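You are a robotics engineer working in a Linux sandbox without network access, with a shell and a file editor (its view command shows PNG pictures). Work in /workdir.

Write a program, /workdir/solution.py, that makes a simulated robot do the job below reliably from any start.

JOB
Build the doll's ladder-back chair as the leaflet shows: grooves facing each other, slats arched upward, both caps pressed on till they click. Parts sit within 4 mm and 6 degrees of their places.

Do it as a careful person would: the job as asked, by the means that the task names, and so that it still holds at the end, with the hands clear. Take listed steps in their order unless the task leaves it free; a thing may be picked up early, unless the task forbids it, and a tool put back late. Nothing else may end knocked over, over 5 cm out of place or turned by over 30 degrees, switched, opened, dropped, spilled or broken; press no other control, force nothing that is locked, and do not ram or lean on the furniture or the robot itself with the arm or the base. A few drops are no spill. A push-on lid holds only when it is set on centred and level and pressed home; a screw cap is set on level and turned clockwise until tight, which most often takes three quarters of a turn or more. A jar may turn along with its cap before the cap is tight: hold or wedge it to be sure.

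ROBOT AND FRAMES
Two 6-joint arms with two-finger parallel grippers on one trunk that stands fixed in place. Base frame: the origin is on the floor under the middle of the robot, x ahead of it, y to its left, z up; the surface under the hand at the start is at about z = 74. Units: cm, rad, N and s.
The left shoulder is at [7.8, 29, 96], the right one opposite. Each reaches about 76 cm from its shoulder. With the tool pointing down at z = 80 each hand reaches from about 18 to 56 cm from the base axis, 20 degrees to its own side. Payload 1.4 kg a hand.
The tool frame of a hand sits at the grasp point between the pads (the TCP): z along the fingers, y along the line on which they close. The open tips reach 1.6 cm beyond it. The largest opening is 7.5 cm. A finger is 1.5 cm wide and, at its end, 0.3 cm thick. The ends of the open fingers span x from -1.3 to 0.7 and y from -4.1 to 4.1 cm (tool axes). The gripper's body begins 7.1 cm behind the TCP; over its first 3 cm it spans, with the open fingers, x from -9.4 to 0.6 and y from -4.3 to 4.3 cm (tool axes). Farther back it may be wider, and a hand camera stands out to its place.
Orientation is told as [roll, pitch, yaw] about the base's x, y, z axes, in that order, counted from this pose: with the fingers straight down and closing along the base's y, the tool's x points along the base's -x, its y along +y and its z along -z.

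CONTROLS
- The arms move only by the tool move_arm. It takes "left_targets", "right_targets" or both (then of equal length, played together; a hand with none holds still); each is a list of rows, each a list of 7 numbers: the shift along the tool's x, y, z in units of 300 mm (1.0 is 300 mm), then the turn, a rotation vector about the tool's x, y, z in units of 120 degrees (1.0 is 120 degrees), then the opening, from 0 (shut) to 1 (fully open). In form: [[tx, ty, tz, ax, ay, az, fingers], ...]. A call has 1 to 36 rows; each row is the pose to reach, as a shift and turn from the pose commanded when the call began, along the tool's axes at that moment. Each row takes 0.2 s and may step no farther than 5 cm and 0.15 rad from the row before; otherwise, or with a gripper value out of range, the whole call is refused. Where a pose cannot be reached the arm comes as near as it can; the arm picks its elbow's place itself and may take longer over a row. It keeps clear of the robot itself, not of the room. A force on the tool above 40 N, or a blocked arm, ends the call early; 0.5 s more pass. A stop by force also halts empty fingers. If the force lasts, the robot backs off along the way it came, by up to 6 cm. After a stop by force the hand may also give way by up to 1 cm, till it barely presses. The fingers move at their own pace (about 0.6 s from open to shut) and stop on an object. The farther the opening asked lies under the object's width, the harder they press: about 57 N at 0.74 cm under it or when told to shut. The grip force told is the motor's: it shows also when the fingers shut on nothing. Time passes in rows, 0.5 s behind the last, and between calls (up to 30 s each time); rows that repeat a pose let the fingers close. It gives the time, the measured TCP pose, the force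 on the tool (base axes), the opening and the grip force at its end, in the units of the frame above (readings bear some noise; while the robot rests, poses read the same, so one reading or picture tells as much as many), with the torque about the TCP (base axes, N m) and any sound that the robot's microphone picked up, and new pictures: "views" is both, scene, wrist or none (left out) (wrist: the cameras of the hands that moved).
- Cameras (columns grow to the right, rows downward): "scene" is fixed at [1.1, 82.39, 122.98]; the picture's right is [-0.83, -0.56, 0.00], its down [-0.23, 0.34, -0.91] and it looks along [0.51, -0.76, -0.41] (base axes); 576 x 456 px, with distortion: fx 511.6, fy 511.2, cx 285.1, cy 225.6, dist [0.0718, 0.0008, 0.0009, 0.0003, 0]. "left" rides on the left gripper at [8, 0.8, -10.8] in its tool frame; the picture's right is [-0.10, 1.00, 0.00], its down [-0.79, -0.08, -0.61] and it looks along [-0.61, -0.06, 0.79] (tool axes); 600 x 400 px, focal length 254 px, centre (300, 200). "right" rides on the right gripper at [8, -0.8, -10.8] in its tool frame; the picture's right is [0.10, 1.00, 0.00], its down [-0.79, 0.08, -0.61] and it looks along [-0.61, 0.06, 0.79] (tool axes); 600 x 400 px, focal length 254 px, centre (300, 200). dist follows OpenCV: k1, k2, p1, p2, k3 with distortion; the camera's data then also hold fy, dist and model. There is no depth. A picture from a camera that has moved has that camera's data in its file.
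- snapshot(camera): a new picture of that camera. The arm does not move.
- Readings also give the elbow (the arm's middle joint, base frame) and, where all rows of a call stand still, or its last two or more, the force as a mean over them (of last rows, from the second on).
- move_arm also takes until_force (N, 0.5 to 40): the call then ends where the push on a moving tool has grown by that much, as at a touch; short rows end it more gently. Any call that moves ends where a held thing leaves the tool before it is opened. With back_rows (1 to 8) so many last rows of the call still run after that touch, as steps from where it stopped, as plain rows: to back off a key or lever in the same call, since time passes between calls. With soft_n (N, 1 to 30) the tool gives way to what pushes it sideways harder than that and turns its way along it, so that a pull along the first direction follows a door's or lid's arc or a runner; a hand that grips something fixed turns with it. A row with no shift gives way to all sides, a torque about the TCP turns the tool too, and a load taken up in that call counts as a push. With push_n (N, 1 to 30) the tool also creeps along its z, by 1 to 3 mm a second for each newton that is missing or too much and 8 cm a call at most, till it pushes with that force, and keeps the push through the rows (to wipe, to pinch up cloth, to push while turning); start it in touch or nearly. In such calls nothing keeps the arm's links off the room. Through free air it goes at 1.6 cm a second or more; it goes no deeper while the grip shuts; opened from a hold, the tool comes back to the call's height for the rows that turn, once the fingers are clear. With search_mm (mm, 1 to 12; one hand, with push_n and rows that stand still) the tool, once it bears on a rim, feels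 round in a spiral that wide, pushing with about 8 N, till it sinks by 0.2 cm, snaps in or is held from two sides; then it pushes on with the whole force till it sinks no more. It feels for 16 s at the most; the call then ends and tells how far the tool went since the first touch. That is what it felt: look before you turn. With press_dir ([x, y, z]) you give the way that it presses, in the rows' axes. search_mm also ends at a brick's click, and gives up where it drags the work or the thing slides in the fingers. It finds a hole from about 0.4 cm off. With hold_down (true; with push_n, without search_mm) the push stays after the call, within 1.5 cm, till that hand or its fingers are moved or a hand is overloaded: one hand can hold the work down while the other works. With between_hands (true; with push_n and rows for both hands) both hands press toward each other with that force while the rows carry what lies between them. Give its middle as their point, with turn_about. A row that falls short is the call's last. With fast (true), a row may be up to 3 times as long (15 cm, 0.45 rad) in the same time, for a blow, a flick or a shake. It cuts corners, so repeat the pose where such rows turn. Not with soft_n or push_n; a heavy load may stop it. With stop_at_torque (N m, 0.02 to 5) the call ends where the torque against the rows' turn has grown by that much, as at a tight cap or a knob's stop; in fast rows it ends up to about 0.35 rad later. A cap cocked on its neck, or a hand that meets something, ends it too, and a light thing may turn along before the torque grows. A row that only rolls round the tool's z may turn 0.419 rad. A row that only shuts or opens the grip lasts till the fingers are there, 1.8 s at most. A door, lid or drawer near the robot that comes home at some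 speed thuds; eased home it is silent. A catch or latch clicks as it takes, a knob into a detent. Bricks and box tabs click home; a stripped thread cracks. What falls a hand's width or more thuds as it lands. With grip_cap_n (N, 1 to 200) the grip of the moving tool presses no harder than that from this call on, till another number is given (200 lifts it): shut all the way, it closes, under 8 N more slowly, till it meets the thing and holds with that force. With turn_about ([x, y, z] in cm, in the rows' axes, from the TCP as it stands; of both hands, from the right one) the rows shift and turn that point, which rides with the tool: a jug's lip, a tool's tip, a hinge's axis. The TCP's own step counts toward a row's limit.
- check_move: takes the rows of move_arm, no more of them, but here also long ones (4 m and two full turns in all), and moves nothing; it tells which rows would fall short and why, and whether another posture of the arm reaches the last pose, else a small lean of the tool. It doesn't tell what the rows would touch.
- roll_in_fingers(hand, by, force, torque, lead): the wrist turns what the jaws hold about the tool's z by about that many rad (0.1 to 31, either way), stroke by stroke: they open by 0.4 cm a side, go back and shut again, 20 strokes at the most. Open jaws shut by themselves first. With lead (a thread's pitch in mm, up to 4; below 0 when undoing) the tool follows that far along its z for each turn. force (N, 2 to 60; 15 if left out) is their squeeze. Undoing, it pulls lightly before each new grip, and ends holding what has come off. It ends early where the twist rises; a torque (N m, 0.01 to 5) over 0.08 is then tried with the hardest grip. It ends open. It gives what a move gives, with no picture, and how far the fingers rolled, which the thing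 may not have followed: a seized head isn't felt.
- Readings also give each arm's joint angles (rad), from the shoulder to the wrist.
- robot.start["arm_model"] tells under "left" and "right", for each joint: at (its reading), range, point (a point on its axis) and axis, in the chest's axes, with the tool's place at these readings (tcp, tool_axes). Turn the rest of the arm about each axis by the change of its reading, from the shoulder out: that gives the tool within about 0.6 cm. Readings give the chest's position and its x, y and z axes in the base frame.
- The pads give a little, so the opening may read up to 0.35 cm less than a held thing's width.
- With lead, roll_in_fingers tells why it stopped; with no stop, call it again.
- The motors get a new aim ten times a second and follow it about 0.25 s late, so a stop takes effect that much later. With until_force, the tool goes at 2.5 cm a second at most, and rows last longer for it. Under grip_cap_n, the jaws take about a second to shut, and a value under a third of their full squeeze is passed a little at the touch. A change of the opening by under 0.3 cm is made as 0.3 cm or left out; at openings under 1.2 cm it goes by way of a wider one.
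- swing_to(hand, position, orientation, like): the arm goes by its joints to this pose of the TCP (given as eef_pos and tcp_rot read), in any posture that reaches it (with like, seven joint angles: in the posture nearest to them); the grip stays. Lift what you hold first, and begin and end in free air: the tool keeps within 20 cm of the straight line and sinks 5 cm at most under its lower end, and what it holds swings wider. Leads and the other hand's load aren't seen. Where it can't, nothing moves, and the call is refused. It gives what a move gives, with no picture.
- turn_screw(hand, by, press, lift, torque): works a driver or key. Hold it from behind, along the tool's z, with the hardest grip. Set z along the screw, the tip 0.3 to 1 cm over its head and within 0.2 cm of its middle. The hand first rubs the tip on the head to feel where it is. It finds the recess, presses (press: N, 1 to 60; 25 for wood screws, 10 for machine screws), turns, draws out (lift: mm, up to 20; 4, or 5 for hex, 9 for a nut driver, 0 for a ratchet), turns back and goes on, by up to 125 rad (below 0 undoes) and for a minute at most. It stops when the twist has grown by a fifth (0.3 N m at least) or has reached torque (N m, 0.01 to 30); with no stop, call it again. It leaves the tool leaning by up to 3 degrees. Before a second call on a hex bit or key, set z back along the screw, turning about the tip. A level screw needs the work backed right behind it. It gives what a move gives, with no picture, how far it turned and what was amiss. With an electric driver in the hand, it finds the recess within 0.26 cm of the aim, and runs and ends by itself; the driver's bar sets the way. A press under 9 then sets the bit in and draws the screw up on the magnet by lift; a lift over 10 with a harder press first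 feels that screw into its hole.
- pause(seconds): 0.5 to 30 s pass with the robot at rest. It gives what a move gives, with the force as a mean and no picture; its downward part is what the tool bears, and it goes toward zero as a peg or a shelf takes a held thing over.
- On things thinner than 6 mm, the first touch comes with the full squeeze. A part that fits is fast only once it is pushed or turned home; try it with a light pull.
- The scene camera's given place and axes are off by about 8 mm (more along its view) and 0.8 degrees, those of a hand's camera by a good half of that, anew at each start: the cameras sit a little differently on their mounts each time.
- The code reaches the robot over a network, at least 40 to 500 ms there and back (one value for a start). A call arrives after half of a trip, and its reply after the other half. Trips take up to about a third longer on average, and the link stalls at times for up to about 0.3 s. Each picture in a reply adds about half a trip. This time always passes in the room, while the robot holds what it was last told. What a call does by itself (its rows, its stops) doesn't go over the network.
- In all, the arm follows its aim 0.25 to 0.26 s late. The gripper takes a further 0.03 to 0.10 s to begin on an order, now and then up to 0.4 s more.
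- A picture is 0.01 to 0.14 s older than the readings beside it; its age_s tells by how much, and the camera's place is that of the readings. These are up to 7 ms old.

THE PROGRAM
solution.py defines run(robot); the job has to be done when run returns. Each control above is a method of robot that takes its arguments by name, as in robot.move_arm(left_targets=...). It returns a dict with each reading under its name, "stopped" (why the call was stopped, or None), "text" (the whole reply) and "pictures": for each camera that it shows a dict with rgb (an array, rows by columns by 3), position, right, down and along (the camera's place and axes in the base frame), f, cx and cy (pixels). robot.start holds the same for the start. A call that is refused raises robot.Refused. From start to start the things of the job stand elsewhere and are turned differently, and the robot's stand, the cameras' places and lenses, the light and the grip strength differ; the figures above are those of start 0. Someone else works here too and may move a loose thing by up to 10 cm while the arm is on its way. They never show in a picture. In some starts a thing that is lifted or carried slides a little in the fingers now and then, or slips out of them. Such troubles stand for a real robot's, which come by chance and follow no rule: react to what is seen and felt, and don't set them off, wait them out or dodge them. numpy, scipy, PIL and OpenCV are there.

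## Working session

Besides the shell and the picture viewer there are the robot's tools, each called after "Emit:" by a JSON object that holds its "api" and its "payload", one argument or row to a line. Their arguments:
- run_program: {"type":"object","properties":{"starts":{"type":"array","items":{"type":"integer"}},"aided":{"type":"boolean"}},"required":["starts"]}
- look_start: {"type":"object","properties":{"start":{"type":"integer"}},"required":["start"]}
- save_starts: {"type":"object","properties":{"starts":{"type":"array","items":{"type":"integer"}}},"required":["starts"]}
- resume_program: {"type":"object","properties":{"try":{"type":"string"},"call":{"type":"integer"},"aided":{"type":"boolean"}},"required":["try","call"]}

Start 0 reads:
time_s: 0.0
left_eef_pos: [30.03, 14.27, 101.18]
left_tcp_rot: [-0.011, 0.002, -0.004]
left_contact_force: [-0.6, -0.3, -0.6]
left_wrist_torque: [-0.03, -0.02, 0.02]
left_width: 7.5
left_grasp_force: 0.0
left_joint angles: [0.501, 0.208, 0.0, 1.47, 1.463, 1.56, 0.497]
left_elbow: [12.5, 26.41, 121.81]
right_eef_pos: [29.91, -14.72, 101.16]
right_tcp_rot: [0.01, -0.002, 0.002]
right_contact_force: [0.1, 0.1, 0.2]
right_wrist_torque: [0.02, -0.03, -0.02]
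right_width: 7.5
right_grasp_force: 0.1
right_joint angles: [0.49, 0.19, 0.0, 1.491, 1.454, 1.562, 0.489]
right_elbow: [12.17, -26.71, 121.91]
chest position: [-0.0, 0.0, 95.98]
chest axes: [[1.0, 0.0, 0.0], [0.0, 1.0, 0.0], [0.0, 0.0, 1.0]]
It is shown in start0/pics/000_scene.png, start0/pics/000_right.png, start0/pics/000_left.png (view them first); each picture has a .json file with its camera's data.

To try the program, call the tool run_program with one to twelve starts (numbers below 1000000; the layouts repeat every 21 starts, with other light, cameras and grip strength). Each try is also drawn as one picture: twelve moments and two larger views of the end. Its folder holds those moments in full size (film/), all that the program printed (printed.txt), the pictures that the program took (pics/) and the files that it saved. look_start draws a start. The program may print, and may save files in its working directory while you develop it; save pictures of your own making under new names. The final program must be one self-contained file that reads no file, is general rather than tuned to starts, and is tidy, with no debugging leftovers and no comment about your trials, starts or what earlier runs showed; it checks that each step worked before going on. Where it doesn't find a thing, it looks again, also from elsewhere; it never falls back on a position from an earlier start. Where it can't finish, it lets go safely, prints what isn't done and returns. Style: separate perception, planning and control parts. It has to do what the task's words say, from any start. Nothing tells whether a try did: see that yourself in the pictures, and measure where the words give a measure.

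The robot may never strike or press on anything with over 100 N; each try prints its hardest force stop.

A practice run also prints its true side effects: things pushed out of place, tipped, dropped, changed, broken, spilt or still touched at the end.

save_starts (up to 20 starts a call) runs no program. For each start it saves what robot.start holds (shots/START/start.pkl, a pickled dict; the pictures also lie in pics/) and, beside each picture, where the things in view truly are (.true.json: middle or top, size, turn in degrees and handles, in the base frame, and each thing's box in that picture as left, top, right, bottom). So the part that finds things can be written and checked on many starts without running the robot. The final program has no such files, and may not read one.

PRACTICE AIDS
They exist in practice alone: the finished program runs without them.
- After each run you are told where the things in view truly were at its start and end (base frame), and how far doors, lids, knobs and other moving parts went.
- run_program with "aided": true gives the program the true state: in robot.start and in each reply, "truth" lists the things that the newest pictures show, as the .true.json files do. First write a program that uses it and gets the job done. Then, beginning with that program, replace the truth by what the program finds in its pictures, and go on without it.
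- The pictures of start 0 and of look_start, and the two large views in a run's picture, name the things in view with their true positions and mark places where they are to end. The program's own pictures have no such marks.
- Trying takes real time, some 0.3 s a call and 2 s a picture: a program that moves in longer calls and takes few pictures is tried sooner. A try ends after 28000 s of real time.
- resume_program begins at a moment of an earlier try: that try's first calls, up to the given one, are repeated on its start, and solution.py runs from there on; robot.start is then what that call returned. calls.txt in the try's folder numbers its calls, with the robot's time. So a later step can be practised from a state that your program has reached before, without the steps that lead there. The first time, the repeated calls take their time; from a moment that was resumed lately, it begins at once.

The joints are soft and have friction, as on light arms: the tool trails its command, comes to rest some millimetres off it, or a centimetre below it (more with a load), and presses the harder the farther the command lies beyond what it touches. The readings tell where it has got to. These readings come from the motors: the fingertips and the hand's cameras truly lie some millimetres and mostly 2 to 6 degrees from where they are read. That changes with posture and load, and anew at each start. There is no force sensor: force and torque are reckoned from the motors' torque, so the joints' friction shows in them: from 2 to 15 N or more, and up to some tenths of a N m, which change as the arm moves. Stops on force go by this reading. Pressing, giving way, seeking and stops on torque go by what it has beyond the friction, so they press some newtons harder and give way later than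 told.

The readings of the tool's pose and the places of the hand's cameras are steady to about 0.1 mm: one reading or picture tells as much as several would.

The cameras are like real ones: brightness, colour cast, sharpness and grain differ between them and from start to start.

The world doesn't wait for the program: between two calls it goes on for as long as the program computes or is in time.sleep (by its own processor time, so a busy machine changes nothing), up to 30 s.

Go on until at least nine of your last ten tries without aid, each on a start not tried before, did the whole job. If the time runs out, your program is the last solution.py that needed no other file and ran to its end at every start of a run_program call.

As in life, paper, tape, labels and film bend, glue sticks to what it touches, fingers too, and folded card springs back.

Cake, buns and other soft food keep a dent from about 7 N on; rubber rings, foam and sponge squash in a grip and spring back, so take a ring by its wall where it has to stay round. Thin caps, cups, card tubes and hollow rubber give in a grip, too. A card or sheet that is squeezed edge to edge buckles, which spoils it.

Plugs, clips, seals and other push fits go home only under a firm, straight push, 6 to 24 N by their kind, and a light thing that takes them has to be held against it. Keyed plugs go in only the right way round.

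```bash
cd /workdir && ls -laR . | head -50 && cat start0/pics/*.json && nproc && free -g && python3 -V
```

```text
.:
total 16
drwxr-xr-x  4 agent agent 4096 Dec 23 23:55 .
drwxr-xr-x 22 root  root  4096 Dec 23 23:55 ..
drwxr-xr-x  2 agent agent 4096 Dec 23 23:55 pics
drwxr-xr-x  3 agent agent 4096 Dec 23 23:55 start0

./pics:
total 8
drwxr-xr-x 2 agent agent 4096 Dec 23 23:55 .
drwxr-xr-x 4 agent agent 4096 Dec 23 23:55 ..

./start0:
total 12
drwxr-xr-x 3 agent agent 4096 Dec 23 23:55 .
drwxr-xr-x 4 agent agent 4096 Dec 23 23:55 ..
drwxr-xr-x 2 agent agent 4096 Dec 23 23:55 pics

./start0/pics:
total 1048
drwxr-xr-x 2 agent agent   4096 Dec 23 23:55 .
drwxr-xr-x 3 agent agent   4096 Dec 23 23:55 ..
-rw-r--r-- 1 agent agent    196 Jan  1  1970 000_left.json
-rw-r--r-- 1 agent agent 329424 Jan  1  1970 000_left.png
-rw-r--r-- 1 agent agent    195 Jan  1  1970 000_right.json
-rw-r--r-- 1 agent agent 299403 Jan  1  1970 000_right.png
-rw-r--r-- 1 agent agent    271 Jan  1  1970 000_scene.json
-rw-r--r-- 1 agent agent 414007 Jan  1  1970 000_scene.png
{"position": [22.11, 15.2, 111.94], "right": [0.0987, 0.9951, -0.0096], "down": [0.7878, -0.0722, 0.6117], "along": [0.6079, -0.0679, -0.791], "f": 253.7, "cx": 300.0, "cy": 200.0, "age_s": 0.133}{"position": [21.83, -15.61, 111.85], "right": [-0.1017, 0.9947, 0.0104], "down": [0.785, 0.0738, 0.6151], "along": [0.6111, 0.0708, -0.7884], "f": 253.7, "cx": 300.0, "cy": 200.0, "age_s": 0.11}{"position": [1.1, 82.39, 122.98], "right": [-0.8286, -0.5598, 0.0], "down": [-0.2296, 0.3399, -0.912], "along": [0.5105, -0.7557, -0.4102], "f": 511.6, "cx": 285.1, "cy": 225.6, "fy": 511.2, "dist": [0.0718, 0.0008, 0.0009, 0.0003, 0], "model": "radial", "age_s": 0.121}2
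               total        used        free      shared  buff/cache   available
Mem:               3           0           3           0           0           3
Swap:              0           0           0
Python 3.13.15
```

View /workdir/start0/pics/000_scene.png

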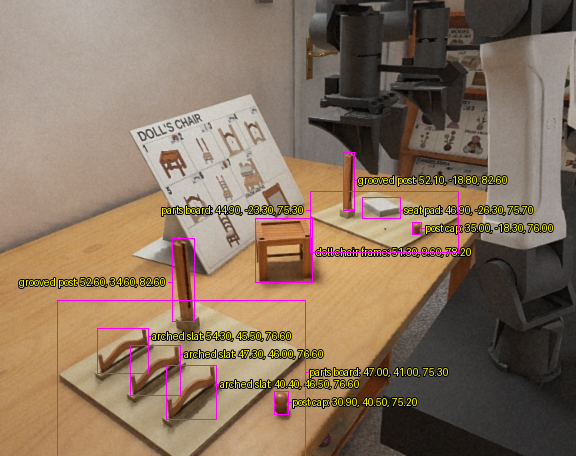

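View /workdir/start0/pics/000_right.png

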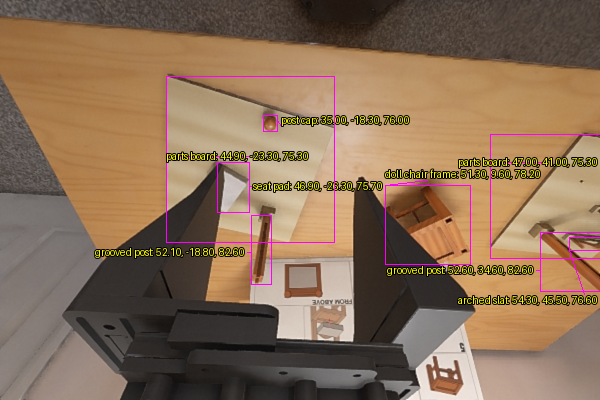

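View /workdir/start0/pics/000_left.png

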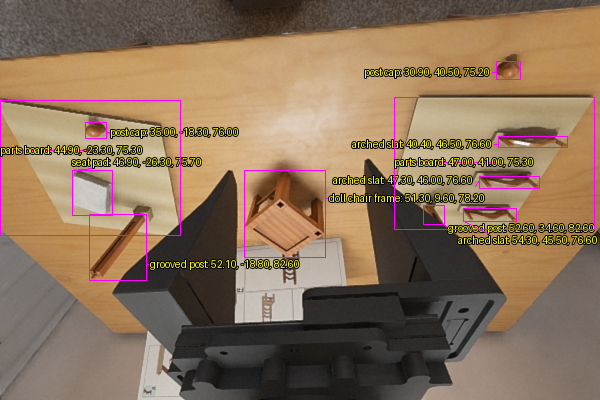

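Emit:
{"api": "save_starts", "payload": {
  "starts": [0,1,2,3,4,5,6,7,8,9,10,11,12,13,14,15,16,17,18,19]
}}

```text
shots/0: start.pkl, pics/000_scene.true.json, pics/000_right.true.json, pics/000_left.true.json
shots/1: start.pkl, pics/000_scene.true.json, pics/000_right.true.json, pics/000_left.true.json
shots/2: start.pkl, pics/000_scene.true.json, pics/000_right.true.json, pics/000_left.true.json
shots/3: start.pkl, pics/000_scene.true.json, pics/000_right.true.json, pics/000_left.true.json
shots/4: start.pkl, pics/000_scene.true.json, pics/000_right.true.json, pics/000_left.true.json
shots/5: start.pkl, pics/000_scene.true.json, pics/000_right.true.json, pics/000_left.true.json
shots/6: start.pkl, pics/000_scene.true.json, pics/000_right.true.json, pics/000_left.true.json
shots/7: start.pkl, pics/000_scene.true.json, pics/000_right.true.json, pics/000_left.true.json
shots/8: start.pkl, pics/000_scene.true.json, pics/000_right.true.json, pics/000_left.true.json
shots/9: start.pkl, pics/000_scene.true.json, pics/000_right.true.json, pics/000_left.true.json
shots/10: start.pkl, pics/000_scene.true.json, pics/000_right.true.json, pics/000_left.true.json
shots/11: start.pkl, pics/000_scene.true.json, pics/000_right.true.json, pics/000_left.true.json
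shots/12: start.pkl, pics/000_scene.true.json, pics/000_right.true.json, pics/000_left.true.json
shots/13: start.pkl, pics/000_scene.true.json, pics/000_right.true.json, pics/000_left.true.json
shots/14: start.pkl, pics/000_scene.true.json, pics/000_right.true.json, pics/000_left.true.json
shots/15: start.pkl, pics/000_scene.true.json, pics/000_right.true.json, pics/000_left.true.json
shots/16: start.pkl, pics/000_scene.true.json, pics/000_right.true.json, pics/000_left.true.json
shots/17: start.pkl, pics/000_scene.true.json, pics/000_right.true.json, pics/000_left.true.json
shots/18: start.pkl, pics/000_scene.true.json, pics/000_right.true.json, pics/000_left.true.json
shots/19: start.pkl, pics/000_scene.true.json, pics/000_right.true.json, pics/000_left.true.json
```

```bash
cd /workdir && ls -la shots/0 shots/0/pics && cat shots/0/pics/000_scene.true.json && python3 -c "
import pickle
d=pickle.load(open('shots/0/start.pkl','rb'))
for k,v in d.items():
    if k=='pictures':
        for c,p in v.items():
            print(c,{a:(b if a!='rgb' else b.shape) for a,b in p.items()})
    else: print(k,':',v)
"; pip list 2>/dev/null
```

```text
shots/0:
total 2196
drwxr-xr-x  3 agent agent    4096 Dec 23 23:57 .
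drwxr-xr-x 22 agent agent    4096 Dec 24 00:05 ..
drwxr-xr-x  2 agent agent    4096 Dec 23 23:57 pics
-rw-r--r--  1 agent agent 2232725 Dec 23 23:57 start.pkl

shots/0/pics:
total 1056
drwxr-xr-x 2 agent agent   4096 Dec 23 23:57 .
drwxr-xr-x 3 agent agent   4096 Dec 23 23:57 ..
-rw-r--r-- 1 agent agent    196 Jan  1  1970 000_left.json
-rw-r--r-- 1 agent agent 326325 Jan  1  1970 000_left.png
-rw-r--r-- 1 agent agent   1809 Jan  1  1970 000_left.true.json
-rw-r--r-- 1 agent agent    195 Jan  1  1970 000_right.json
-rw-r--r-- 1 agent agent 298356 Jan  1  1970 000_right.png
-rw-r--r-- 1 agent agent   1729 Jan  1  1970 000_right.true.json
-rw-r--r-- 1 agent agent    271 Jan  1  1970 000_scene.json
-rw-r--r-- 1 agent agent 417797 Jan  1  1970 000_scene.png
-rw-r--r-- 1 agent agent   1815 Jan  1  1970 000_scene.true.json
{"time_s": 0.0, "things": [{"name": "doll chair frame", "centre": [51.3, 9.6, 78.2], "size": [10.0, 8.8, 8.5], "yaw": 40.0, "tilt": 0, "foot_top_z": [74.0, 82.5], "box": [255, 218, 312, 282]}, {"name": "grooved post", "centre": [52.6, 34.6, 82.6], "size": [1.5, 1.5, 15.7], "yaw": 176.0, "tilt": 0, "foot_top_z": [74.8, 90.5], "box": [172, 238, 194, 321]}, {"name": "grooved post", "centre": [52.1, -18.8, 82.6], "size": [1.5, 1.5, 15.7], "yaw": 167.0, "tilt": 0, "foot_top_z": [74.8, 90.5], "box": [343, 152, 354, 210]}, {"name": "arched slat", "centre": [40.4, 46.5, 76.6], "size": [7.7, 0.4, 3.6], "yaw": -94.0, "tilt": 0, "foot_top_z": [74.8, 78.4], "box": [166, 365, 216, 419]}, {"name": "arched slat", "centre": [47.3, 46.0, 76.6], "size": [7.7, 0.4, 3.6], "yaw": -94.0, "tilt": 0, "foot_top_z": [74.8, 78.4], "box": [130, 345, 180, 395]}, {"name": "arched slat", "centre": [54.3, 45.5, 76.6], "size": [7.7, 0.4, 3.6], "yaw": -94.0, "tilt": 0, "foot_top_z": [74.8, 78.4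], "box": [97, 328, 148, 373]}, {"name": "seat pad", "centre": [46.9, -26.3, 75.7], "size": [7.6, 5.6, 1.8], "yaw": 148.0, "tilt": 0, "foot_top_z": [74.8, 76.6], "box": [362, 197, 400, 218]}, {"name": "post cap", "centre": [30.9, 40.5, 75.2], "size": [1.9, 1.9, 2.4], "yaw": 72.0, "tilt": 0, "foot_top_z": [74.0, 76.5], "box": [274, 391, 288, 414]}, {"name": "post cap", "centre": [35.0, -18.3, 76.0], "size": [1.9, 1.9, 2.4], "yaw": -107.0, "tilt": 0, "foot_top_z": [74.8, 77.2], "box": [412, 222, 421, 234]}, {"name": "parts board", "centre": [44.9, -23.3, 75.3], "size": [24.0, 25.0, 2.6], "yaw": -103.0, "tilt": 0, "foot_top_z": [74.0, 76.6], "box": [310, 191, 458, 252]}, {"name": "parts board", "centre": [47.0, 41.0, 75.3], "size": [24.0, 25.0, 2.6], "yaw": -94.0, "tilt": 0, "foot_top_z": [74.0, 76.6], "box": [57, 300, 305, 460]}]}stopped : None
text : time_s: 0.0
left_eef_pos: [30.03, 14.27, 101.18]
left_tcp_rot: [-0.011, 0.002, -0.004]
left_contact_force: [-0.6, -0.3, -0.6]
left_wrist_torque: [-0.03, -0.02, 0.02]
left_width: 7.5
left_grasp_force: 0.0
left_joint angles: [0.501, 0.208, 0.0, 1.47, 1.463, 1.56, 0.497]
left_elbow: [12.5, 26.41, 121.81]
right_eef_pos: [29.91, -14.72, 101.16]
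right_tcp_rot: [0.01, -0.002, 0.002]
right_contact_force: [0.1, 0.1, 0.2]
right_wrist_torque: [0.02, -0.03, -0.02]
right_width: 7.5
right_grasp_force: 0.1
right_joint angles: [0.49, 0.19, 0.0, 1.491, 1.454, 1.562, 0.489]
right_elbow: [12.17, -26.71, 121.91]
chest position: [-0.0, 0.0, 95.98]
chest axes: [[1.0, 0.0, 0.0], [0.0, 1.0, 0.0], [0.0, 0.0, 1.0]]
time_s : 0.0
left_eef_pos : [30.03, 14.27, 101.18]
left_tcp_rot : [-0.011, 0.002, -0.004]
left_contact_force : [-0.6, -0.3, -0.6]
left_wrist_torque : [-0.03, -0.02, 0.02]
left_width : 7.5
left_grasp_force : 0.0
left_joint angles : [0.501, 0.208, 0.0, 1.47, 1.463, 1.56, 0.497]
left_elbow : [12.5, 26.41, 121.81]
right_eef_pos : [29.91, -14.72, 101.16]
right_tcp_rot : [0.01, -0.002, 0.002]
right_contact_force : [0.1, 0.1, 0.2]
right_wrist_torque : [0.02, -0.03, -0.02]
right_width : 7.5
right_grasp_force : 0.1
right_joint angles : [0.49, 0.19, 0.0, 1.491, 1.454, 1.562, 0.489]
right_elbow : [12.17, -26.71, 121.91]
chest position : [-0.0, 0.0, 95.98]
chest axes : [[1.0, 0.0, 0.0], [0.0, 1.0, 0.0], [0.0, 0.0, 1.0]]
scene {'position': array([  1.1 ,  82.39, 122.98]), 'right': array([-0.8286, -0.5598,  0.    ]), 'down': array([-0.2296,  0.3399, -0.912 ]), 'along': array([ 0.5105, -0.7557, -0.4102]), 'f': 511.6, 'cx': 285.1, 'cy': 225.6, 'fy': 511.2, 'dist': array([0.0718, 0.0008, 0.0009, 0.0003, 0.    ]), 'model': 'radial', 'age_s': 0.121, 'rgb': (456, 576, 3)}
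right {'position': array([ 21.83, -15.61, 111.85]), 'right': array([-0.1017,  0.9947,  0.0104]), 'down': array([0.785 , 0.0738, 0.6151]), 'along': array([ 0.6111,  0.0708, -0.7884]), 'f': 253.7, 'cx': 300.0, 'cy': 200.0, 'age_s': 0.11, 'rgb': (400, 600, 3)}
left {'position': array([ 22.11,  15.2 , 111.94]), 'right': array([ 0.0987,  0.9951, -0.0096]), 'down': array([ 0.7878, -0.0722,  0.6117]), 'along': array([ 0.6079, -0.0679, -0.791 ]), 'f': 253.7, 'cx': 300.0, 'cy': 200.0, 'age_s': 0.133, 'rgb': (400, 600, 3)}
arm_model : {'left': {'at': [0.50073, 0.20735, 0.0, 1.46922, 1.46206, 1.5612, 0.49794], 'range': [[-2.58309, 3.01942], [-1.53589, 2.05949], [0.0, 0.0], [0.03491, 3.05433], [-1.53589, 1.53589], [0.03491, 3.10669], [-2.05949, 2.05949]], 'point': [[6.0, 30.0, -4.09], [7.75, 29.04, 0.0], [7.75, 29.04, 0.0], [12.52, 26.43, 25.83], [34.45, 14.43, 29.22], [37.93, 12.52, 21.83], [34.46, 14.38, 18.29]], 'axis': [[0.0, 0.0, -1.0], [0.4801, 0.8772, 0.0], [0.0, 0.0, 0.0], [0.4801, 0.8772, 0.0], [0.4801, 0.8772, 0.0], [0.8772, -0.4801, 0.003], [0.002, 0.0099, 1.0]], 'slides': [False, False, False, False, False, False, False], 'tcp': [30.03, 14.27, 5.19], 'tool_axes': [[-1.0, 0.0029, 0.002], [0.0029, 0.9999, -0.0099], [-0.002, -0.0099, -1.0]]}, 'right': {'at': [0.49114, 0.18989, 0.0, 1.49121, 1.45368, 1.56277, 0.48852], 'range': [[-2.58309, 3.01942], [-1.53589, 2.05949], [0.0, 0.0], [0.03491, 3.05433], [-1.53589, 1.53589], [0.03491, 3.10669], [-2.05949, 2.05949]], 'point': [[6.0, -30.0, -4.09], [7.76, -29.05, 0.0], [7.76, -29.05, 0.0], [12.16, -26.7, 25.93], [34.21, -14.91, 29.19], [37.74, -13.03, 21.82], [34.27, -14.85, 18.26]], 'axis': [[0.0, 0.0, 1.0], [-0.4716, 0.8818, 0.0], [0.0, 0.0, 0.0], [-0.4716, 0.8818, 0.0], [-0.4716, 0.8818, 0.0], [-0.8818, -0.4716, -0.0069], [0.0023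, 0.0104, -0.9999]], 'slides': [False, False, False, False, False, False, False], 'tcp': [29.9, -14.73, 5.15], 'tool_axes': [[-1.0, -0.0026, -0.0023], [-0.0026, 0.9999, 0.0104], [0.0023, 0.0104, -0.9999]]}}
```

Emit:
{"api": "save_starts", "payload": {
  "starts": [20]
}}

```text
shots/20: start.pkl, pics/000_scene.true.json, pics/000_right.true.json, pics/000_left.true.json
```

```bash
cd /workdir && python3 -c "
import json
for s in range(21):
    th={}
    for c in ['scene','left','right']:
        for t in json.load(open(f'shots/{s}/pics/000_{c}.true.json'))['things']:
            th[(t['name'],tuple(t['centre']))]=t
    print('---',s, json.load(open(f'shots/{s}/pics/000_scene.json'))['position'])
    for k,t in sorted(th.items()):
        print('  ',t['name'],t['centre'],t['size'],t['yaw'],t['tilt'],t['foot_top_z'], [ (a,b) for a,b in t.items() if a not in ('name','centre','size','yaw','tilt','foot_top_z','box')])
"; python3 -c "
import cv2,scipy,numpy,PIL;print(cv2.__version__,scipy.__version__,numpy.__version__,PIL.__version__)
import importlib
for m in ['mujoco','torch','sklearn','matplotlib','numba','skimage']:
    try: importlib.import_module(m); print(m,'ok')
    except Exception as e: print(m,'no')
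"; which gcc g++ cc
```

```text
--- 0 [1.1, 82.39, 122.98]
   arched slat [40.4, 46.5, 76.6] [7.7, 0.4, 3.6] -94.0 0 [74.8, 78.4] []
   arched slat [47.3, 46.0, 76.6] [7.7, 0.4, 3.6] -94.0 0 [74.8, 78.4] []
   arched slat [54.3, 45.5, 76.6] [7.7, 0.4, 3.6] -94.0 0 [74.8, 78.4] []
   doll chair frame [51.3, 9.6, 78.2] [10.0, 8.8, 8.5] 40.0 0 [74.0, 82.5] []
   grooved post [52.1, -18.8, 82.6] [1.5, 1.5, 15.7] 167.0 0 [74.8, 90.5] []
   grooved post [52.6, 34.6, 82.6] [1.5, 1.5, 15.7] 176.0 0 [74.8, 90.5] []
   parts board [44.9, -23.3, 75.3] [24.0, 25.0, 2.6] -103.0 0 [74.0, 76.6] []
   parts board [47.0, 41.0, 75.3] [24.0, 25.0, 2.6] -94.0 0 [74.0, 76.6] []
   post cap [30.9, 40.5, 75.2] [1.9, 1.9, 2.4] 72.0 0 [74.0, 76.5] []
   post cap [35.0, -18.3, 76.0] [1.9, 1.9, 2.4] -107.0 0 [74.8, 77.2] []
   seat pad [46.9, -26.3, 75.7] [7.6, 5.6, 1.8] 148.0 0 [74.8, 76.6] []
--- 1 [21.2, 9.9, 178.83]
   arched slat [43.6, 28.4, 76.6] [7.7, 0.4, 3.6] -78.0 0 [74.8, 78.4] []
   arched slat [50.5, 29.8, 76.6] [7.7, 0.4, 3.6] -78.0 0 [74.8, 78.4] []
   arched slat [57.3, 31.3, 76.6] [7.7, 0.4, 3.6] -78.0 0 [74.8, 78.4] []
   doll chair frame [55.8, -8.5, 78.2] [10.0, 8.8, 8.5] 169.0 0 [74.0, 82.5] []
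   grooved post [54.5, -28.4, 82.6] [1.5, 1.5, 15.7] 173.0 0 [74.8, 90.5] []
   grooved post [58.6, 20.3, 82.6] [1.5, 1.5, 15.7] -168.0 0 [74.8, 90.5] []
   parts board [47.8, -33.6, 75.3] [24.0, 25.0, 2.6] -97.0 0 [74.0, 76.6] []
   parts board [51.5, 24.9, 75.3] [24.0, 25.0, 2.6] -78.0 0 [74.0, 76.6] []
   post cap [37.7, -41.0, 76.0] [1.9, 1.9, 2.4] -172.0 0 [74.8, 77.2] []
   post cap [48.8, 22.1, 76.0] [1.9, 1.9, 2.4] -105.0 0 [74.8, 77.2] []
   seat pad [46.8, -33.4, 75.7] [7.6, 5.6, 1.8] 7.0 0 [74.8, 76.6] []
--- 2 [37.04, 69.17, 153.67]
   arched slat [41.8, 35.6, 76.6] [7.7, 0.4, 3.6] -85.0 0 [74.8, 78.4] []
   arched slat [48.8, 36.2, 76.6] [7.7, 0.4, 3.6] -85.0 0 [74.8, 78.4] []
   arched slat [55.7, 36.7, 76.6] [7.7, 0.4, 3.6] -85.0 0 [74.8, 78.4] []
   doll chair frame [54.8, -4.0, 78.2] [10.0, 8.8, 8.5] -132.0 0 [74.0, 82.5] []
   grooved post [55.6, 25.7, 82.6] [1.5, 1.5, 15.7] -175.0 0 [74.8, 90.5] []
   grooved post [57.4, -22.3, 82.6] [1.5, 1.5, 15.7] 176.0 0 [74.8, 90.5] []
   parts board [49.2, 31.2, 75.3] [24.0, 25.0, 2.6] -85.0 0 [74.0, 76.6] []
   parts board [51.0, -27.9, 75.3] [24.0, 25.0, 2.6] -94.0 0 [74.0, 76.6] []
   post cap [42.7, -28.7, 76.0] [1.9, 1.9, 2.4] 58.0 0 [74.8, 77.2] []
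   post cap [43.8, 42.2, 76.0] [1.9, 1.9, 2.4] 157.0 0 [74.8, 77.2] []
   seat pad [53.2, -37.1, 75.7] [7.6, 5.6, 1.8] 151.0 0 [74.8, 76.6] []
--- 3 [1.53, -73.74, 179.79]
   arched slat [37.0, 40.2, 76.6] [7.7, 0.4, 3.6] -81.0 0 [74.8, 78.4] []
   arched slat [43.9, 41.3, 76.6] [7.7, 0.4, 3.6] -81.0 0 [74.8, 78.4] []
   arched slat [50.8, 42.5, 76.6] [7.7, 0.4, 3.6] -81.0 0 [74.8, 78.4] []
   doll chair frame [57.1, 4.9, 78.2] [10.0, 8.8, 8.5] 105.0 0 [74.0, 82.5] []
   grooved post [51.6, 31.4, 82.6] [1.5, 1.5, 15.7] -171.0 0 [74.8, 90.5] []
   grooved post [54.7, -13.9, 82.6] [1.5, 1.5, 15.7] 176.0 0 [74.8, 90.5] []
   parts board [44.7, 36.4, 75.3] [24.0, 25.0, 2.6] -81.0 0 [74.0, 76.6] []
   parts board [48.3, -19.5, 75.3] [24.0, 25.0, 2.6] -94.0 0 [74.0, 76.6] []
   post cap [29.2, 46.8, 74.9] [1.9, 1.9, 2.4] 91.0 87 [73.7, 76.1] []
   post cap [42.4, -9.1, 76.0] [1.9, 1.9, 2.4] 174.0 0 [74.8, 77.2] []
   seat pad [43.1, -26.8, 75.7] [7.6, 5.6, 1.8] 120.0 0 [74.8, 76.6] []
--- 4 [14.9, -10.48, 186.76]
   arched slat [35.6, 42.4, 76.6] [7.7, 0.4, 3.6] -74.0 0 [74.8, 78.4] []
   arched slat [42.3, 44.4, 76.6] [7.7, 0.4, 3.6] -74.0 0 [74.8, 78.4] []
   arched slat [49.1, 46.4, 76.6] [7.7, 0.4, 3.6] -74.0 0 [74.8, 78.4] []
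   doll chair frame [51.2, 9.1, 78.2] [10.0, 8.8, 8.5] -10.0 0 [74.0, 82.5] []
   grooved post [51.2, 35.6, 82.6] [1.5, 1.5, 15.7] -164.0 0 [74.8, 90.5] []
   grooved post [52.3, -15.1, 82.6] [1.5, 1.5, 15.7] -178.0 0 [74.8, 90.5] []
   parts board [43.8, 39.6, 75.3] [24.0, 25.0, 2.6] -74.0 0 [74.0, 76.6] []
   parts board [46.5, -21.3, 75.3] [24.0, 25.0, 2.6] -88.0 0 [74.0, 76.6] []
   post cap [46.3, 30.3, 76.0] [1.9, 1.9, 2.4] 1.0 0 [74.8, 77.2] []
   post cap [56.8, -23.9, 76.0] [1.9, 1.9, 2.4] -150.0 0 [74.8, 77.2] []
   seat pad [42.5, -21.5, 75.7] [7.6, 5.6, 1.8] -68.0 0 [74.8, 76.6] []
--- 5 [-2.4, -90.91, 165.6]
   arched slat [40.1, 37.6, 76.6] [7.7, 0.4, 3.6] -90.0 0 [74.8, 78.4] []
   arched slat [47.1, 37.7, 76.6] [7.7, 0.4, 3.6] -90.0 0 [74.8, 78.4] []
   arched slat [54.1, 37.7, 76.6] [7.7, 0.4, 3.6] -90.0 0 [74.8, 78.4] []
   doll chair frame [52.9, -2.6, 78.2] [10.0, 8.8, 8.5] 23.0 0 [74.0, 82.5] []
   grooved post [53.2, 26.7, 82.6] [1.5, 1.5, 15.7] -180.0 0 [74.8, 90.5] []
   grooved post [53.3, -20.5, 82.6] [1.5, 1.5, 15.7] -179.0 0 [74.8, 90.5] []
   parts board [47.1, 32.7, 75.3] [24.0, 25.0, 2.6] -90.0 0 [74.0, 76.6] []
   parts board [47.4, -26.5, 75.3] [24.0, 25.0, 2.6] -89.0 0 [74.0, 76.6] []
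   post cap [50.5, 33.7, 76.0] [1.9, 1.9, 2.4] 51.0 0 [74.8, 77.2] []
   post cap [57.9, -33.6, 76.0] [1.9, 1.9, 2.4] -165.0 0 [74.8, 77.2] []
   seat pad [47.5, -36.3, 75.7] [7.6, 5.6, 1.8] 21.0 0 [74.8, 76.6] []
--- 6 [7.21, 35.49, 211.11]
   arched slat [39.1, 42.8, 76.6] [7.7, 0.4, 3.6] -90.0 0 [74.8, 78.4] []
   arched slat [46.1, 42.8, 76.6] [7.7, 0.4, 3.6] -90.0 0 [74.8, 78.4] []
   arched slat [53.1, 42.9, 76.6] [7.7, 0.4, 3.6] -90.0 0 [74.8, 78.4] []
   doll chair frame [55.0, 12.2, 78.2] [10.0, 8.8, 8.5] -96.0 0 [74.0, 82.5] []
   grooved post [52.0, -13.0, 82.6] [1.5, 1.5, 15.7] -178.0 0 [74.8, 90.5] []
   grooved post [52.1, 31.9, 82.6] [1.5, 1.5, 15.7] -180.0 0 [74.8, 90.5] []
   parts board [46.1, 37.8, 75.3] [24.0, 25.0, 2.6] -90.0 0 [74.0, 76.6] []
   parts board [46.2, -19.2, 75.3] [24.0, 25.0, 2.6] -88.0 0 [74.0, 76.6] []
   post cap [30.6, 37.3, 75.2] [1.9, 1.9, 2.4] 114.0 0 [74.0, 76.5] []
   post cap [36.4, -17.9, 76.0] [1.9, 1.9, 2.4] -48.0 0 [74.8, 77.2] []
   seat pad [42.2, -30.3, 75.7] [7.6, 5.6, 1.8] -115.0 0 [74.8, 76.6] []
--- 7 [9.67, 6.58, 179.68]
   arched slat [39.4, 31.7, 76.6] [7.7, 0.4, 3.6] -91.0 0 [74.8, 78.4] []
   arched slat [46.4, 31.6, 76.6] [7.7, 0.4, 3.6] -91.0 0 [74.8, 78.4] []
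   arched slat [53.4, 31.5, 76.6] [7.7, 0.4, 3.6] -91.0 0 [74.8, 78.4] []
   doll chair frame [49.6, -8.5, 78.2] [10.0, 8.8, 8.5] 87.0 0 [74.0, 82.5] []
   grooved post [52.3, 20.5, 82.6] [1.5, 1.5, 15.7] 179.0 0 [74.8, 90.5] []
   grooved post [53.5, -27.1, 82.6] [1.5, 1.5, 15.7] 166.0 0 [74.8, 90.5] []
   parts board [46.2, -31.4, 75.3] [24.0, 25.0, 2.6] -104.0 0 [74.0, 76.6] []
   parts board [46.4, 26.6, 75.3] [24.0, 25.0, 2.6] -91.0 0 [74.0, 76.6] []
   post cap [48.1, 24.2, 76.0] [1.9, 1.9, 2.4] 60.0 0 [74.8, 77.2] []
   post cap [58.8, -22.9, 76.0] [1.9, 1.9, 2.4] 156.0 0 [74.8, 77.2] []
   seat pad [46.3, -41.1, 75.7] [7.6, 5.6, 1.8] 131.0 0 [74.8, 76.6] []
--- 8 [12.27, 16.69, 178.76]
   arched slat [38.5, 38.8, 76.6] [7.7, 0.4, 3.6] -94.0 0 [74.8, 78.4] []
   arched slat [45.5, 38.3, 76.6] [7.7, 0.4, 3.6] -94.0 0 [74.8, 78.4] []
   arched slat [52.5, 37.7, 76.6] [7.7, 0.4, 3.6] -94.0 0 [74.8, 78.4] []
   doll chair frame [55.1, 0.7, 78.2] [10.0, 8.8, 8.5] -72.0 0 [74.0, 82.5] []
   grooved post [50.6, 26.9, 82.6] [1.5, 1.5, 15.7] 176.0 0 [74.8, 90.5] []
   grooved post [51.1, -21.4, 82.6] [1.5, 1.5, 15.7] -179.0 0 [74.8, 90.5] []
   parts board [45.1, 33.3, 75.3] [24.0, 25.0, 2.6] -94.0 0 [74.0, 76.6] []
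   parts board [45.2, -27.4, 75.3] [24.0, 25.0, 2.6] -89.0 0 [74.0, 76.6] []
   post cap [34.3, -21.1, 76.0] [1.9, 1.9, 2.4] -127.0 0 [74.8, 77.2] []
   post cap [61.2, 25.2, 75.2] [1.9, 1.9, 2.4] -12.0 0 [74.0, 76.5] []
   seat pad [44.7, -35.2, 75.7] [7.6, 5.6, 1.8] 147.0 0 [74.8, 76.6] []
--- 9 [6.06, -78.87, 187.02]
   arched slat [38.3, 32.1, 76.6] [7.7, 0.4, 3.6] -86.0 0 [74.8, 78.4] []
   arched slat [45.3, 32.6, 76.6] [7.7, 0.4, 3.6] -86.0 0 [74.8, 78.4] []
   arched slat [52.3, 33.0, 76.6] [7.7, 0.4, 3.6] -86.0 0 [74.8, 78.4] []
   doll chair frame [50.6, -7.1, 78.2] [10.0, 8.8, 8.5] -100.0 0 [74.0, 82.5] []
   grooved post [52.0, 22.0, 82.6] [1.5, 1.5, 15.7] -176.0 0 [74.8, 90.5] []
   grooved post [53.7, -25.1, 82.6] [1.5, 1.5, 15.7] 171.0 0 [74.8, 90.5] []
   parts board [45.6, 27.6, 75.3] [24.0, 25.0, 2.6] -86.0 0 [74.0, 76.6] []
   parts board [46.8, -30.1, 75.3] [24.0, 25.0, 2.6] -99.0 0 [74.0, 76.6] []
   post cap [40.7, -28.6, 76.0] [1.9, 1.9, 2.4] -124.0 0 [74.8, 77.2] []
   post cap [57.1, 32.7, 76.0] [1.9, 1.9, 2.4] -130.0 0 [74.8, 77.2] []
   seat pad [43.3, -39.3, 75.7] [7.6, 5.6, 1.8] -100.0 0 [74.8, 76.6] []
--- 10 [10.99, -21.94, 216.05]
   arched slat [41.4, 29.7, 76.6] [7.7, 0.4, 3.6] -84.0 0 [74.8, 78.4] []
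   arched slat [48.3, 30.4, 76.6] [7.7, 0.4, 3.6] -84.0 0 [74.8, 78.4] []
   arched slat [55.3, 31.0, 76.6] [7.7, 0.4, 3.6] -84.0 0 [74.8, 78.4] []
   doll chair frame [54.4, 2.8, 78.2] [10.0, 8.8, 8.5] 104.0 0 [74.0, 82.5] []
   grooved post [55.4, 20.0, 82.6] [1.5, 1.5, 15.7] -174.0 0 [74.8, 90.5] []
   grooved post [59.1, -31.1, 82.6] [1.5, 1.5, 15.7] 167.0 0 [74.8, 90.5] []
   parts board [48.8, 25.4, 75.3] [24.0, 25.0, 2.6] -84.0 0 [74.0, 76.6] []
   parts board [51.9, -35.5, 75.3] [24.0, 25.0, 2.6] -103.0 0 [74.0, 76.6] []
   post cap [43.0, -37.5, 76.0] [1.9, 1.9, 2.4] 44.0 0 [74.8, 77.2] []
   post cap [47.6, 15.1, 76.0] [1.9, 1.9, 2.4] -58.0 0 [74.8, 77.2] []
   seat pad [52.8, -43.7, 75.7] [7.6, 5.6, 1.8] 154.0 0 [74.8, 76.6] []
--- 11 [-15.27, -66.21, 187.34]
   arched slat [37.4, 36.1, 76.6] [7.7, 0.4, 3.6] -97.0 0 [74.8, 78.4] []
   arched slat [44.3, 35.2, 76.6] [7.7, 0.4, 3.6] -97.0 0 [74.8, 78.4] []
   arched slat [51.3, 34.4, 76.6] [7.7, 0.4, 3.6] -97.0 0 [74.8, 78.4] []
   doll chair frame [53.2, -4.5, 78.2] [10.0, 8.8, 8.5] -35.0 0 [74.0, 82.5] []
   grooved post [48.9, 23.6, 82.6] [1.5, 1.5, 15.7] 173.0 0 [74.8, 90.5] []
   grooved post [50.7, -22.1, 82.6] [1.5, 1.5, 15.7] -170.0 0 [74.8, 90.5] []
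   parts board [43.7, 30.3, 75.3] [24.0, 25.0, 2.6] -97.0 0 [74.0, 76.6] []
   parts board [45.8, -29.0, 75.3] [24.0, 25.0, 2.6] -80.0 0 [74.0, 76.6] []
   post cap [37.4, 29.1, 76.0] [1.9, 1.9, 2.4] -41.0 0 [74.8, 77.2] []
   post cap [38.0, -31.1, 76.0] [1.9, 1.9, 2.4] -94.0 0 [74.8, 77.2] []
   seat pad [44.1, -40.4, 75.7] [7.6, 5.6, 1.8] -154.0 0 [74.8, 76.6] []
--- 12 [7.51, 34.7, 209.12]
   arched slat [37.8, 35.0, 76.6] [7.7, 0.4, 3.6] -80.0 0 [74.8, 78.4] []
   arched slat [44.7, 36.2, 76.6] [7.7, 0.4, 3.6] -80.0 0 [74.8, 78.4] []
   arched slat [51.5, 37.4, 76.6] [7.7, 0.4, 3.6] -80.0 0 [74.8, 78.4] []
   doll chair frame [55.2, -1.4, 78.2] [10.0, 8.8, 8.5] 25.0 0 [74.0, 82.5] []
   grooved post [52.5, 26.4, 82.6] [1.5, 1.5, 15.7] -170.0 0 [74.8, 90.5] []
   grooved post [53.8, -26.0, 82.6] [1.5, 1.5, 15.7] 166.0 0 [74.8, 90.5] []
   parts board [45.5, 31.3, 75.3] [24.0, 25.0, 2.6] -80.0 0 [74.0, 76.6] []
   parts board [46.6, -30.5, 75.3] [24.0, 25.0, 2.6] -104.0 0 [74.0, 76.6] []
   post cap [47.9, 23.4, 76.0] [1.9, 1.9, 2.4] -14.0 0 [74.8, 77.2] []
   post cap [49.0, -13.1, 75.2] [1.9, 1.9, 2.4] -82.0 0 [74.0, 76.5] []
   seat pad [45.9, -32.4, 75.7] [7.6, 5.6, 1.8] -2.0 0 [74.8, 76.6] []
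--- 13 [7.1, -69.3, 185.21]
   arched slat [39.4, 39.6, 76.6] [7.7, 0.4, 3.6] -87.0 0 [74.8, 78.4] []
   arched slat [46.4, 39.9, 76.6] [7.7, 0.4, 3.6] -87.0 0 [74.8, 78.4] []
   arched slat [53.4, 40.3, 76.6] [7.7, 0.4, 3.6] -87.0 0 [74.8, 78.4] []
   doll chair frame [53.4, 2.5, 78.2] [10.0, 8.8, 8.5] 70.0 0 [74.0, 82.5] []
   grooved post [51.9, -17.0, 82.6] [1.5, 1.5, 15.7] -175.0 0 [74.8, 90.5] []
   grooved post [52.9, 29.2, 82.6] [1.5, 1.5, 15.7] -177.0 0 [74.8, 90.5] []
   parts board [46.4, -23.5, 75.3] [24.0, 25.0, 2.6] -85.0 0 [74.0, 76.6] []
   parts board [46.6, 34.9, 75.3] [24.0, 25.0, 2.6] -87.0 0 [74.0, 76.6] []
   post cap [32.4, 31.2, 75.2] [1.9, 1.9, 2.4] -69.0 0 [74.0, 76.5] []
   post cap [52.6, -23.8, 76.0] [1.9, 1.9, 2.4] -100.0 0 [74.8, 77.2] []
   seat pad [43.1, -29.9, 75.7] [7.6, 5.6, 1.8] 176.0 0 [74.8, 76.6] []
--- 14 [11.52, 8.47, 177.68]
   arched slat [40.1, 36.3, 76.6] [7.7, 0.4, 3.6] -98.0 0 [74.8, 78.4] []
   arched slat [47.0, 35.3, 76.6] [7.7, 0.4, 3.6] -98.0 0 [74.8, 78.4] []
   arched slat [54.0, 34.3, 76.6] [7.7, 0.4, 3.6] -98.0 0 [74.8, 78.4] []
   doll chair frame [54.0, 0.2, 78.2] [10.0, 8.8, 8.5] 53.0 0 [74.0, 82.5] []
   grooved post [51.4, 23.6, 82.6] [1.5, 1.5, 15.7] 172.0 0 [74.8, 90.5] []
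   grooved post [54.2, -26.8, 82.6] [1.5, 1.5, 15.7] -177.0 0 [74.8, 90.5] []
   parts board [46.3, 30.4, 75.3] [24.0, 25.0, 2.6] -98.0 0 [74.0, 76.6] []
   parts board [48.5, -33.1, 75.3] [24.0, 25.0, 2.6] -87.0 0 [74.0, 76.6] []
   post cap [41.0, -25.0, 76.0] [1.9, 1.9, 2.4] -164.0 0 [74.8, 77.2] []
   post cap [51.2, 13.7, 75.2] [1.9, 1.9, 2.4] -146.0 0 [74.0, 76.5] []
   seat pad [43.9, -32.9, 75.7] [7.6, 5.6, 1.8] -14.0 0 [74.8, 76.6] []
--- 15 [-5.07, 77.32, 138.84]
   arched slat [33.8, 45.6, 76.6] [7.7, 0.4, 3.6] -96.0 0 [74.8, 78.4] []
   arched slat [40.8, 44.9, 76.6] [7.7, 0.4, 3.6] -96.0 0 [74.8, 78.4] []
   arched slat [47.7, 44.3, 76.6] [7.7, 0.4, 3.6] -96.0 0 [74.8, 78.4] []
   doll chair frame [50.1, 1.2, 78.2] [10.0, 8.8, 8.5] -86.0 0 [74.0, 82.5] []
   grooved post [45.7, 33.4, 82.6] [1.5, 1.5, 15.7] 174.0 0 [74.8, 90.5] []
   grooved post [48.4, -17.6, 82.6] [1.5, 1.5, 15.7] -179.0 0 [74.8, 90.5] []
   leaflet [69.2, 1.0, 87.3] [42.0, 19.3, 26.5] -93.0 0 [74.0, 100.5] []
   parts board [40.3, 40.0, 75.3] [24.0, 25.0, 2.6] -96.0 0 [74.0, 76.6] []
   parts board [42.5, -23.7, 75.3] [24.0, 25.0, 2.6] -89.0 0 [74.0, 76.6] []
   post cap [26.3, -8.9, 75.2] [1.9, 1.9, 2.4] 92.0 0 [74.0, 76.5] []
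   post cap [51.1, 49.6, 76.0] [1.9, 1.9, 2.4] 165.0 0 [74.8, 77.2] []
   seat pad [39.4, -24.1, 75.7] [7.6, 5.6, 1.8] -162.0 0 [74.8, 76.6] []
--- 16 [-0.77, 66.95, 153.43]
   arched slat [35.0, 45.8, 76.6] [7.7, 0.4, 3.6] -85.0 0 [74.8, 78.4] []
   arched slat [42.0, 46.5, 76.6] [7.7, 0.4, 3.6] -85.0 0 [74.8, 78.4] []
   arched slat [49.0, 47.1, 76.6] [7.7, 0.4, 3.6] -85.0 0 [74.8, 78.4] []
   doll chair frame [54.3, 7.6, 78.2] [10.0, 8.8, 8.5] -61.0 0 [74.0, 82.5] []
   grooved post [49.0, 36.0, 82.6] [1.5, 1.5, 15.7] -175.0 0 [74.8, 90.5] []
   grooved post [51.9, -10.2, 82.6] [1.5, 1.5, 15.7] -165.0 0 [74.8, 90.5] []
   parts board [42.5, 41.5, 75.3] [24.0, 25.0, 2.6] -85.0 0 [74.0, 76.6] []
   parts board [47.6, -17.5, 75.3] [24.0, 25.0, 2.6] -75.0 0 [74.0, 76.6] []
   post cap [46.2, -8.2, 76.0] [1.9, 1.9, 2.4] -152.0 0 [74.8, 77.2] []
   post cap [52.9, 48.7, 76.0] [1.9, 1.9, 2.4] -115.0 0 [74.8, 77.2] []
   seat pad [46.3, -25.7, 75.7] [7.6, 5.6, 1.8] -65.0 0 [74.8, 76.6] []
--- 17 [11.36, -61.19, 144.69]
   arched slat [37.8, 40.1, 76.6] [7.7, 0.4, 3.6] -74.0 0 [74.8, 78.4] []
   arched slat [44.5, 42.1, 76.6] [7.7, 0.4, 3.6] -74.0 0 [74.8, 78.4] []
   arched slat [51.2, 44.0, 76.6] [7.7, 0.4, 3.6] -74.0 0 [74.8, 78.4] []
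   doll chair frame [53.8, 1.7, 78.2] [10.0, 8.8, 8.5] -146.0 0 [74.0, 82.5] []
   grooved post [52.1, -19.4, 82.6] [1.5, 1.5, 15.7] -171.0 0 [74.8, 90.5] []
   grooved post [53.3, 33.2, 82.6] [1.5, 1.5, 15.7] -164.0 0 [74.8, 90.5] []
   parts board [45.9, 37.3, 75.3] [24.0, 25.0, 2.6] -74.0 0 [74.0, 76.6] []
   parts board [47.1, -26.3, 75.3] [24.0, 25.0, 2.6] -81.0 0 [74.0, 76.6] []
   post cap [50.1, 36.3, 76.0] [1.9, 1.9, 2.4] 42.0 0 [74.8, 77.2] []
   post cap [51.3, -9.5, 75.2] [1.9, 1.9, 2.4] -37.0 0 [74.0, 76.5] []
   seat pad [46.3, -31.1, 75.7] [7.6, 5.6, 1.8] -175.0 0 [74.8, 76.6] []
--- 18 [26.27, 31.96, 177.91]
   arched slat [45.3, 36.8, 76.6] [7.7, 0.4, 3.6] -80.0 0 [74.8, 78.4] []
   arched slat [52.2, 38.0, 76.6] [7.7, 0.4, 3.6] -80.0 0 [74.8, 78.4] []
   arched slat [59.1, 39.3, 76.6] [7.7, 0.4, 3.6] -80.0 0 [74.8, 78.4] []
   doll chair frame [53.7, 10.1, 78.2] [10.0, 8.8, 8.5] -151.0 0 [74.0, 82.5] []
   grooved post [56.3, -19.0, 82.6] [1.5, 1.5, 15.7] 170.0 0 [74.8, 90.5] []
   grooved post [60.0, 28.2, 82.6] [1.5, 1.5, 15.7] -170.0 0 [74.8, 90.5] []
   parts board [49.3, -23.8, 75.3] [24.0, 25.0, 2.6] -100.0 0 [74.0, 76.6] []
   parts board [53.1, 33.1, 75.3] [24.0, 25.0, 2.6] -80.0 0 [74.0, 76.6] []
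   post cap [43.4, 22.0, 76.0] [1.9, 1.9, 2.4] 154.0 0 [74.8, 77.2] []
   post cap [49.1, -16.8, 76.0] [1.9, 1.9, 2.4] 4.0 0 [74.8, 77.2] []
   seat pad [50.1, -34.1, 75.7] [7.6, 5.6, 1.8] 129.0 0 [74.8, 76.6] []
--- 19 [-14.39, 58.3, 189.3]
   arched slat [35.4, 29.5, 76.6] [7.7, 0.4, 3.6] -82.0 0 [74.8, 78.4] []
   arched slat [42.3, 30.5, 76.6] [7.7, 0.4, 3.6] -82.0 0 [74.8, 78.4] []
   arched slat [49.3, 31.5, 76.6] [7.7, 0.4, 3.6] -82.0 0 [74.8, 78.4] []
   doll chair frame [50.8, -2.5, 78.2] [10.0, 8.8, 8.5] -15.0 0 [74.0, 82.5] []
   grooved post [48.2, -24.6, 82.6] [1.5, 1.5, 15.7] -178.0 0 [74.8, 90.5] []
   grooved post [49.9, 20.5, 82.6] [1.5, 1.5, 15.7] -172.0 0 [74.8, 90.5] []
   parts board [42.4, -30.8, 75.3] [24.0, 25.0, 2.6] -88.0 0 [74.0, 76.6] []
   parts board [43.1, 25.5, 75.3] [24.0, 25.0, 2.6] -82.0 0 [74.0, 76.6] []
   post cap [33.4, 23.1, 76.0] [1.9, 1.9, 2.4] -101.0 0 [74.8, 77.2] []
   post cap [41.7, -19.2, 76.0] [1.9, 1.9, 2.4] -169.0 0 [74.8, 77.2] []
   seat pad [37.8, -36.8, 75.7] [7.6, 5.6, 1.8] -117.0 0 [74.8, 76.6] []
--- 20 [24.14, 8.81, 178.28]
   arched slat [39.7, 40.6, 76.6] [7.7, 0.4, 3.6] -79.0 0 [74.8, 78.4] []
   arched slat [46.6, 41.8, 76.6] [7.7, 0.4, 3.6] -79.0 0 [74.8, 78.4] []
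   arched slat [53.4, 43.1, 76.6] [7.7, 0.4, 3.6] -79.0 0 [74.8, 78.4] []
   doll chair frame [49.9, 9.8, 78.2] [10.0, 8.8, 8.5] 96.0 0 [74.0, 82.5] []
   grooved post [50.8, -14.0, 82.6] [1.5, 1.5, 15.7] 175.0 0 [74.8, 90.5] []
   grooved post [54.5, 32.1, 82.6] [1.5, 1.5, 15.7] -169.0 0 [74.8, 90.5] []
   parts board [44.3, -19.5, 75.3] [24.0, 25.0, 2.6] -95.0 0 [74.0, 76.6] []
   parts board [47.5, 36.9, 75.3] [24.0, 25.0, 2.6] -79.0 0 [74.0, 76.6] []
   post cap [33.2, -11.6, 76.0] [1.9, 1.9, 2.4] -171.0 0 [74.8, 77.2] []
   post cap [38.6, 47.3, 76.0] [1.9, 1.9, 2.4] -171.0 0 [74.8, 77.2] []
   seat pad [46.4, -20.6, 75.7] [7.6, 5.6, 1.8] 26.0 0 [74.8, 76.6] []
4.12.0 1.16.1 2.3.5 12.3.0
mujoco ok
torch no
sklearn no
matplotlib no
numba no
skimage nowhich: no gcc in (/usr/local/sbin:/usr/local/bin:/usr/sbin:/usr/bin:/sbin:/bin)
which: no g++ in (/usr/local/sbin:/usr/local/bin:/usr/sbin:/usr/bin:/sbin:/bin)
which: no cc in (/usr/local/sbin:/usr/local/bin:/usr/sbin:/usr/bin:/sbin:/bin)
```

```bash
cd /workdir && mkdir -p tmp && python3 -c "
import cv2,numpy as np
for name,rng in [('a',range(0,9)),('b',range(9,18))]:
  for c in ['scene','left','right']:
    ims=[cv2.imread(f'shots/{s}/pics/000_{c}.png') for s in rng]
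    print([i.shape for i in ims])
    h=max(i.shape[0] for i in ims); w=max(i.shape[1] for i in ims)
    ims=[cv2.copyMakeBorder(i,0,h-i.shape[0],0,w-i.shape[1],0) for i in ims]
    cv2.imwrite(f'tmp/m_{c}_{name}.png',np.vstack([np.hstack(ims[i:i+3]) for i in (0,3,6)]))
im=cv2.imread('shots/0/pics/000_scene.png')
cv2.imwrite('tmp/z.png',cv2.resize(im[80:300,110:330],None,fx=5,fy=5,interpolation=cv2.INTER_CUBIC))
"
```

```text
[(456, 576, 3), (456, 576, 3), (456, 576, 3), (456, 576, 3), (456, 576, 3), (456, 576, 3), (456, 576, 3), (456, 576, 3), (456, 576, 3)]
[(400, 600, 3), (400, 600, 3), (400, 600, 3), (400, 600, 3), (400, 600, 3), (400, 600, 3), (400, 600, 3), (400, 600, 3), (400, 600, 3)]
[(400, 600, 3), (400, 600, 3), (400, 600, 3), (400, 600, 3), (400, 600, 3), (400, 600, 3), (400, 600, 3), (400, 600, 3), (400, 600, 3)]
[(456, 576, 3), (456, 576, 3), (456, 576, 3), (456, 576, 3), (456, 576, 3), (456, 576, 3), (456, 576, 3), (456, 576, 3), (456, 576, 3)]
[(400, 600, 3), (400, 600, 3), (400, 600, 3), (400, 600, 3), (400, 600, 3), (400, 600, 3), (400, 600, 3), (400, 600, 3), (400, 600, 3)]
[(400, 600, 3), (400, 600, 3), (400, 600, 3), (400, 600, 3), (400, 600, 3), (400, 600, 3), (400, 600, 3), (400, 600, 3), (400, 600, 3)]
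```

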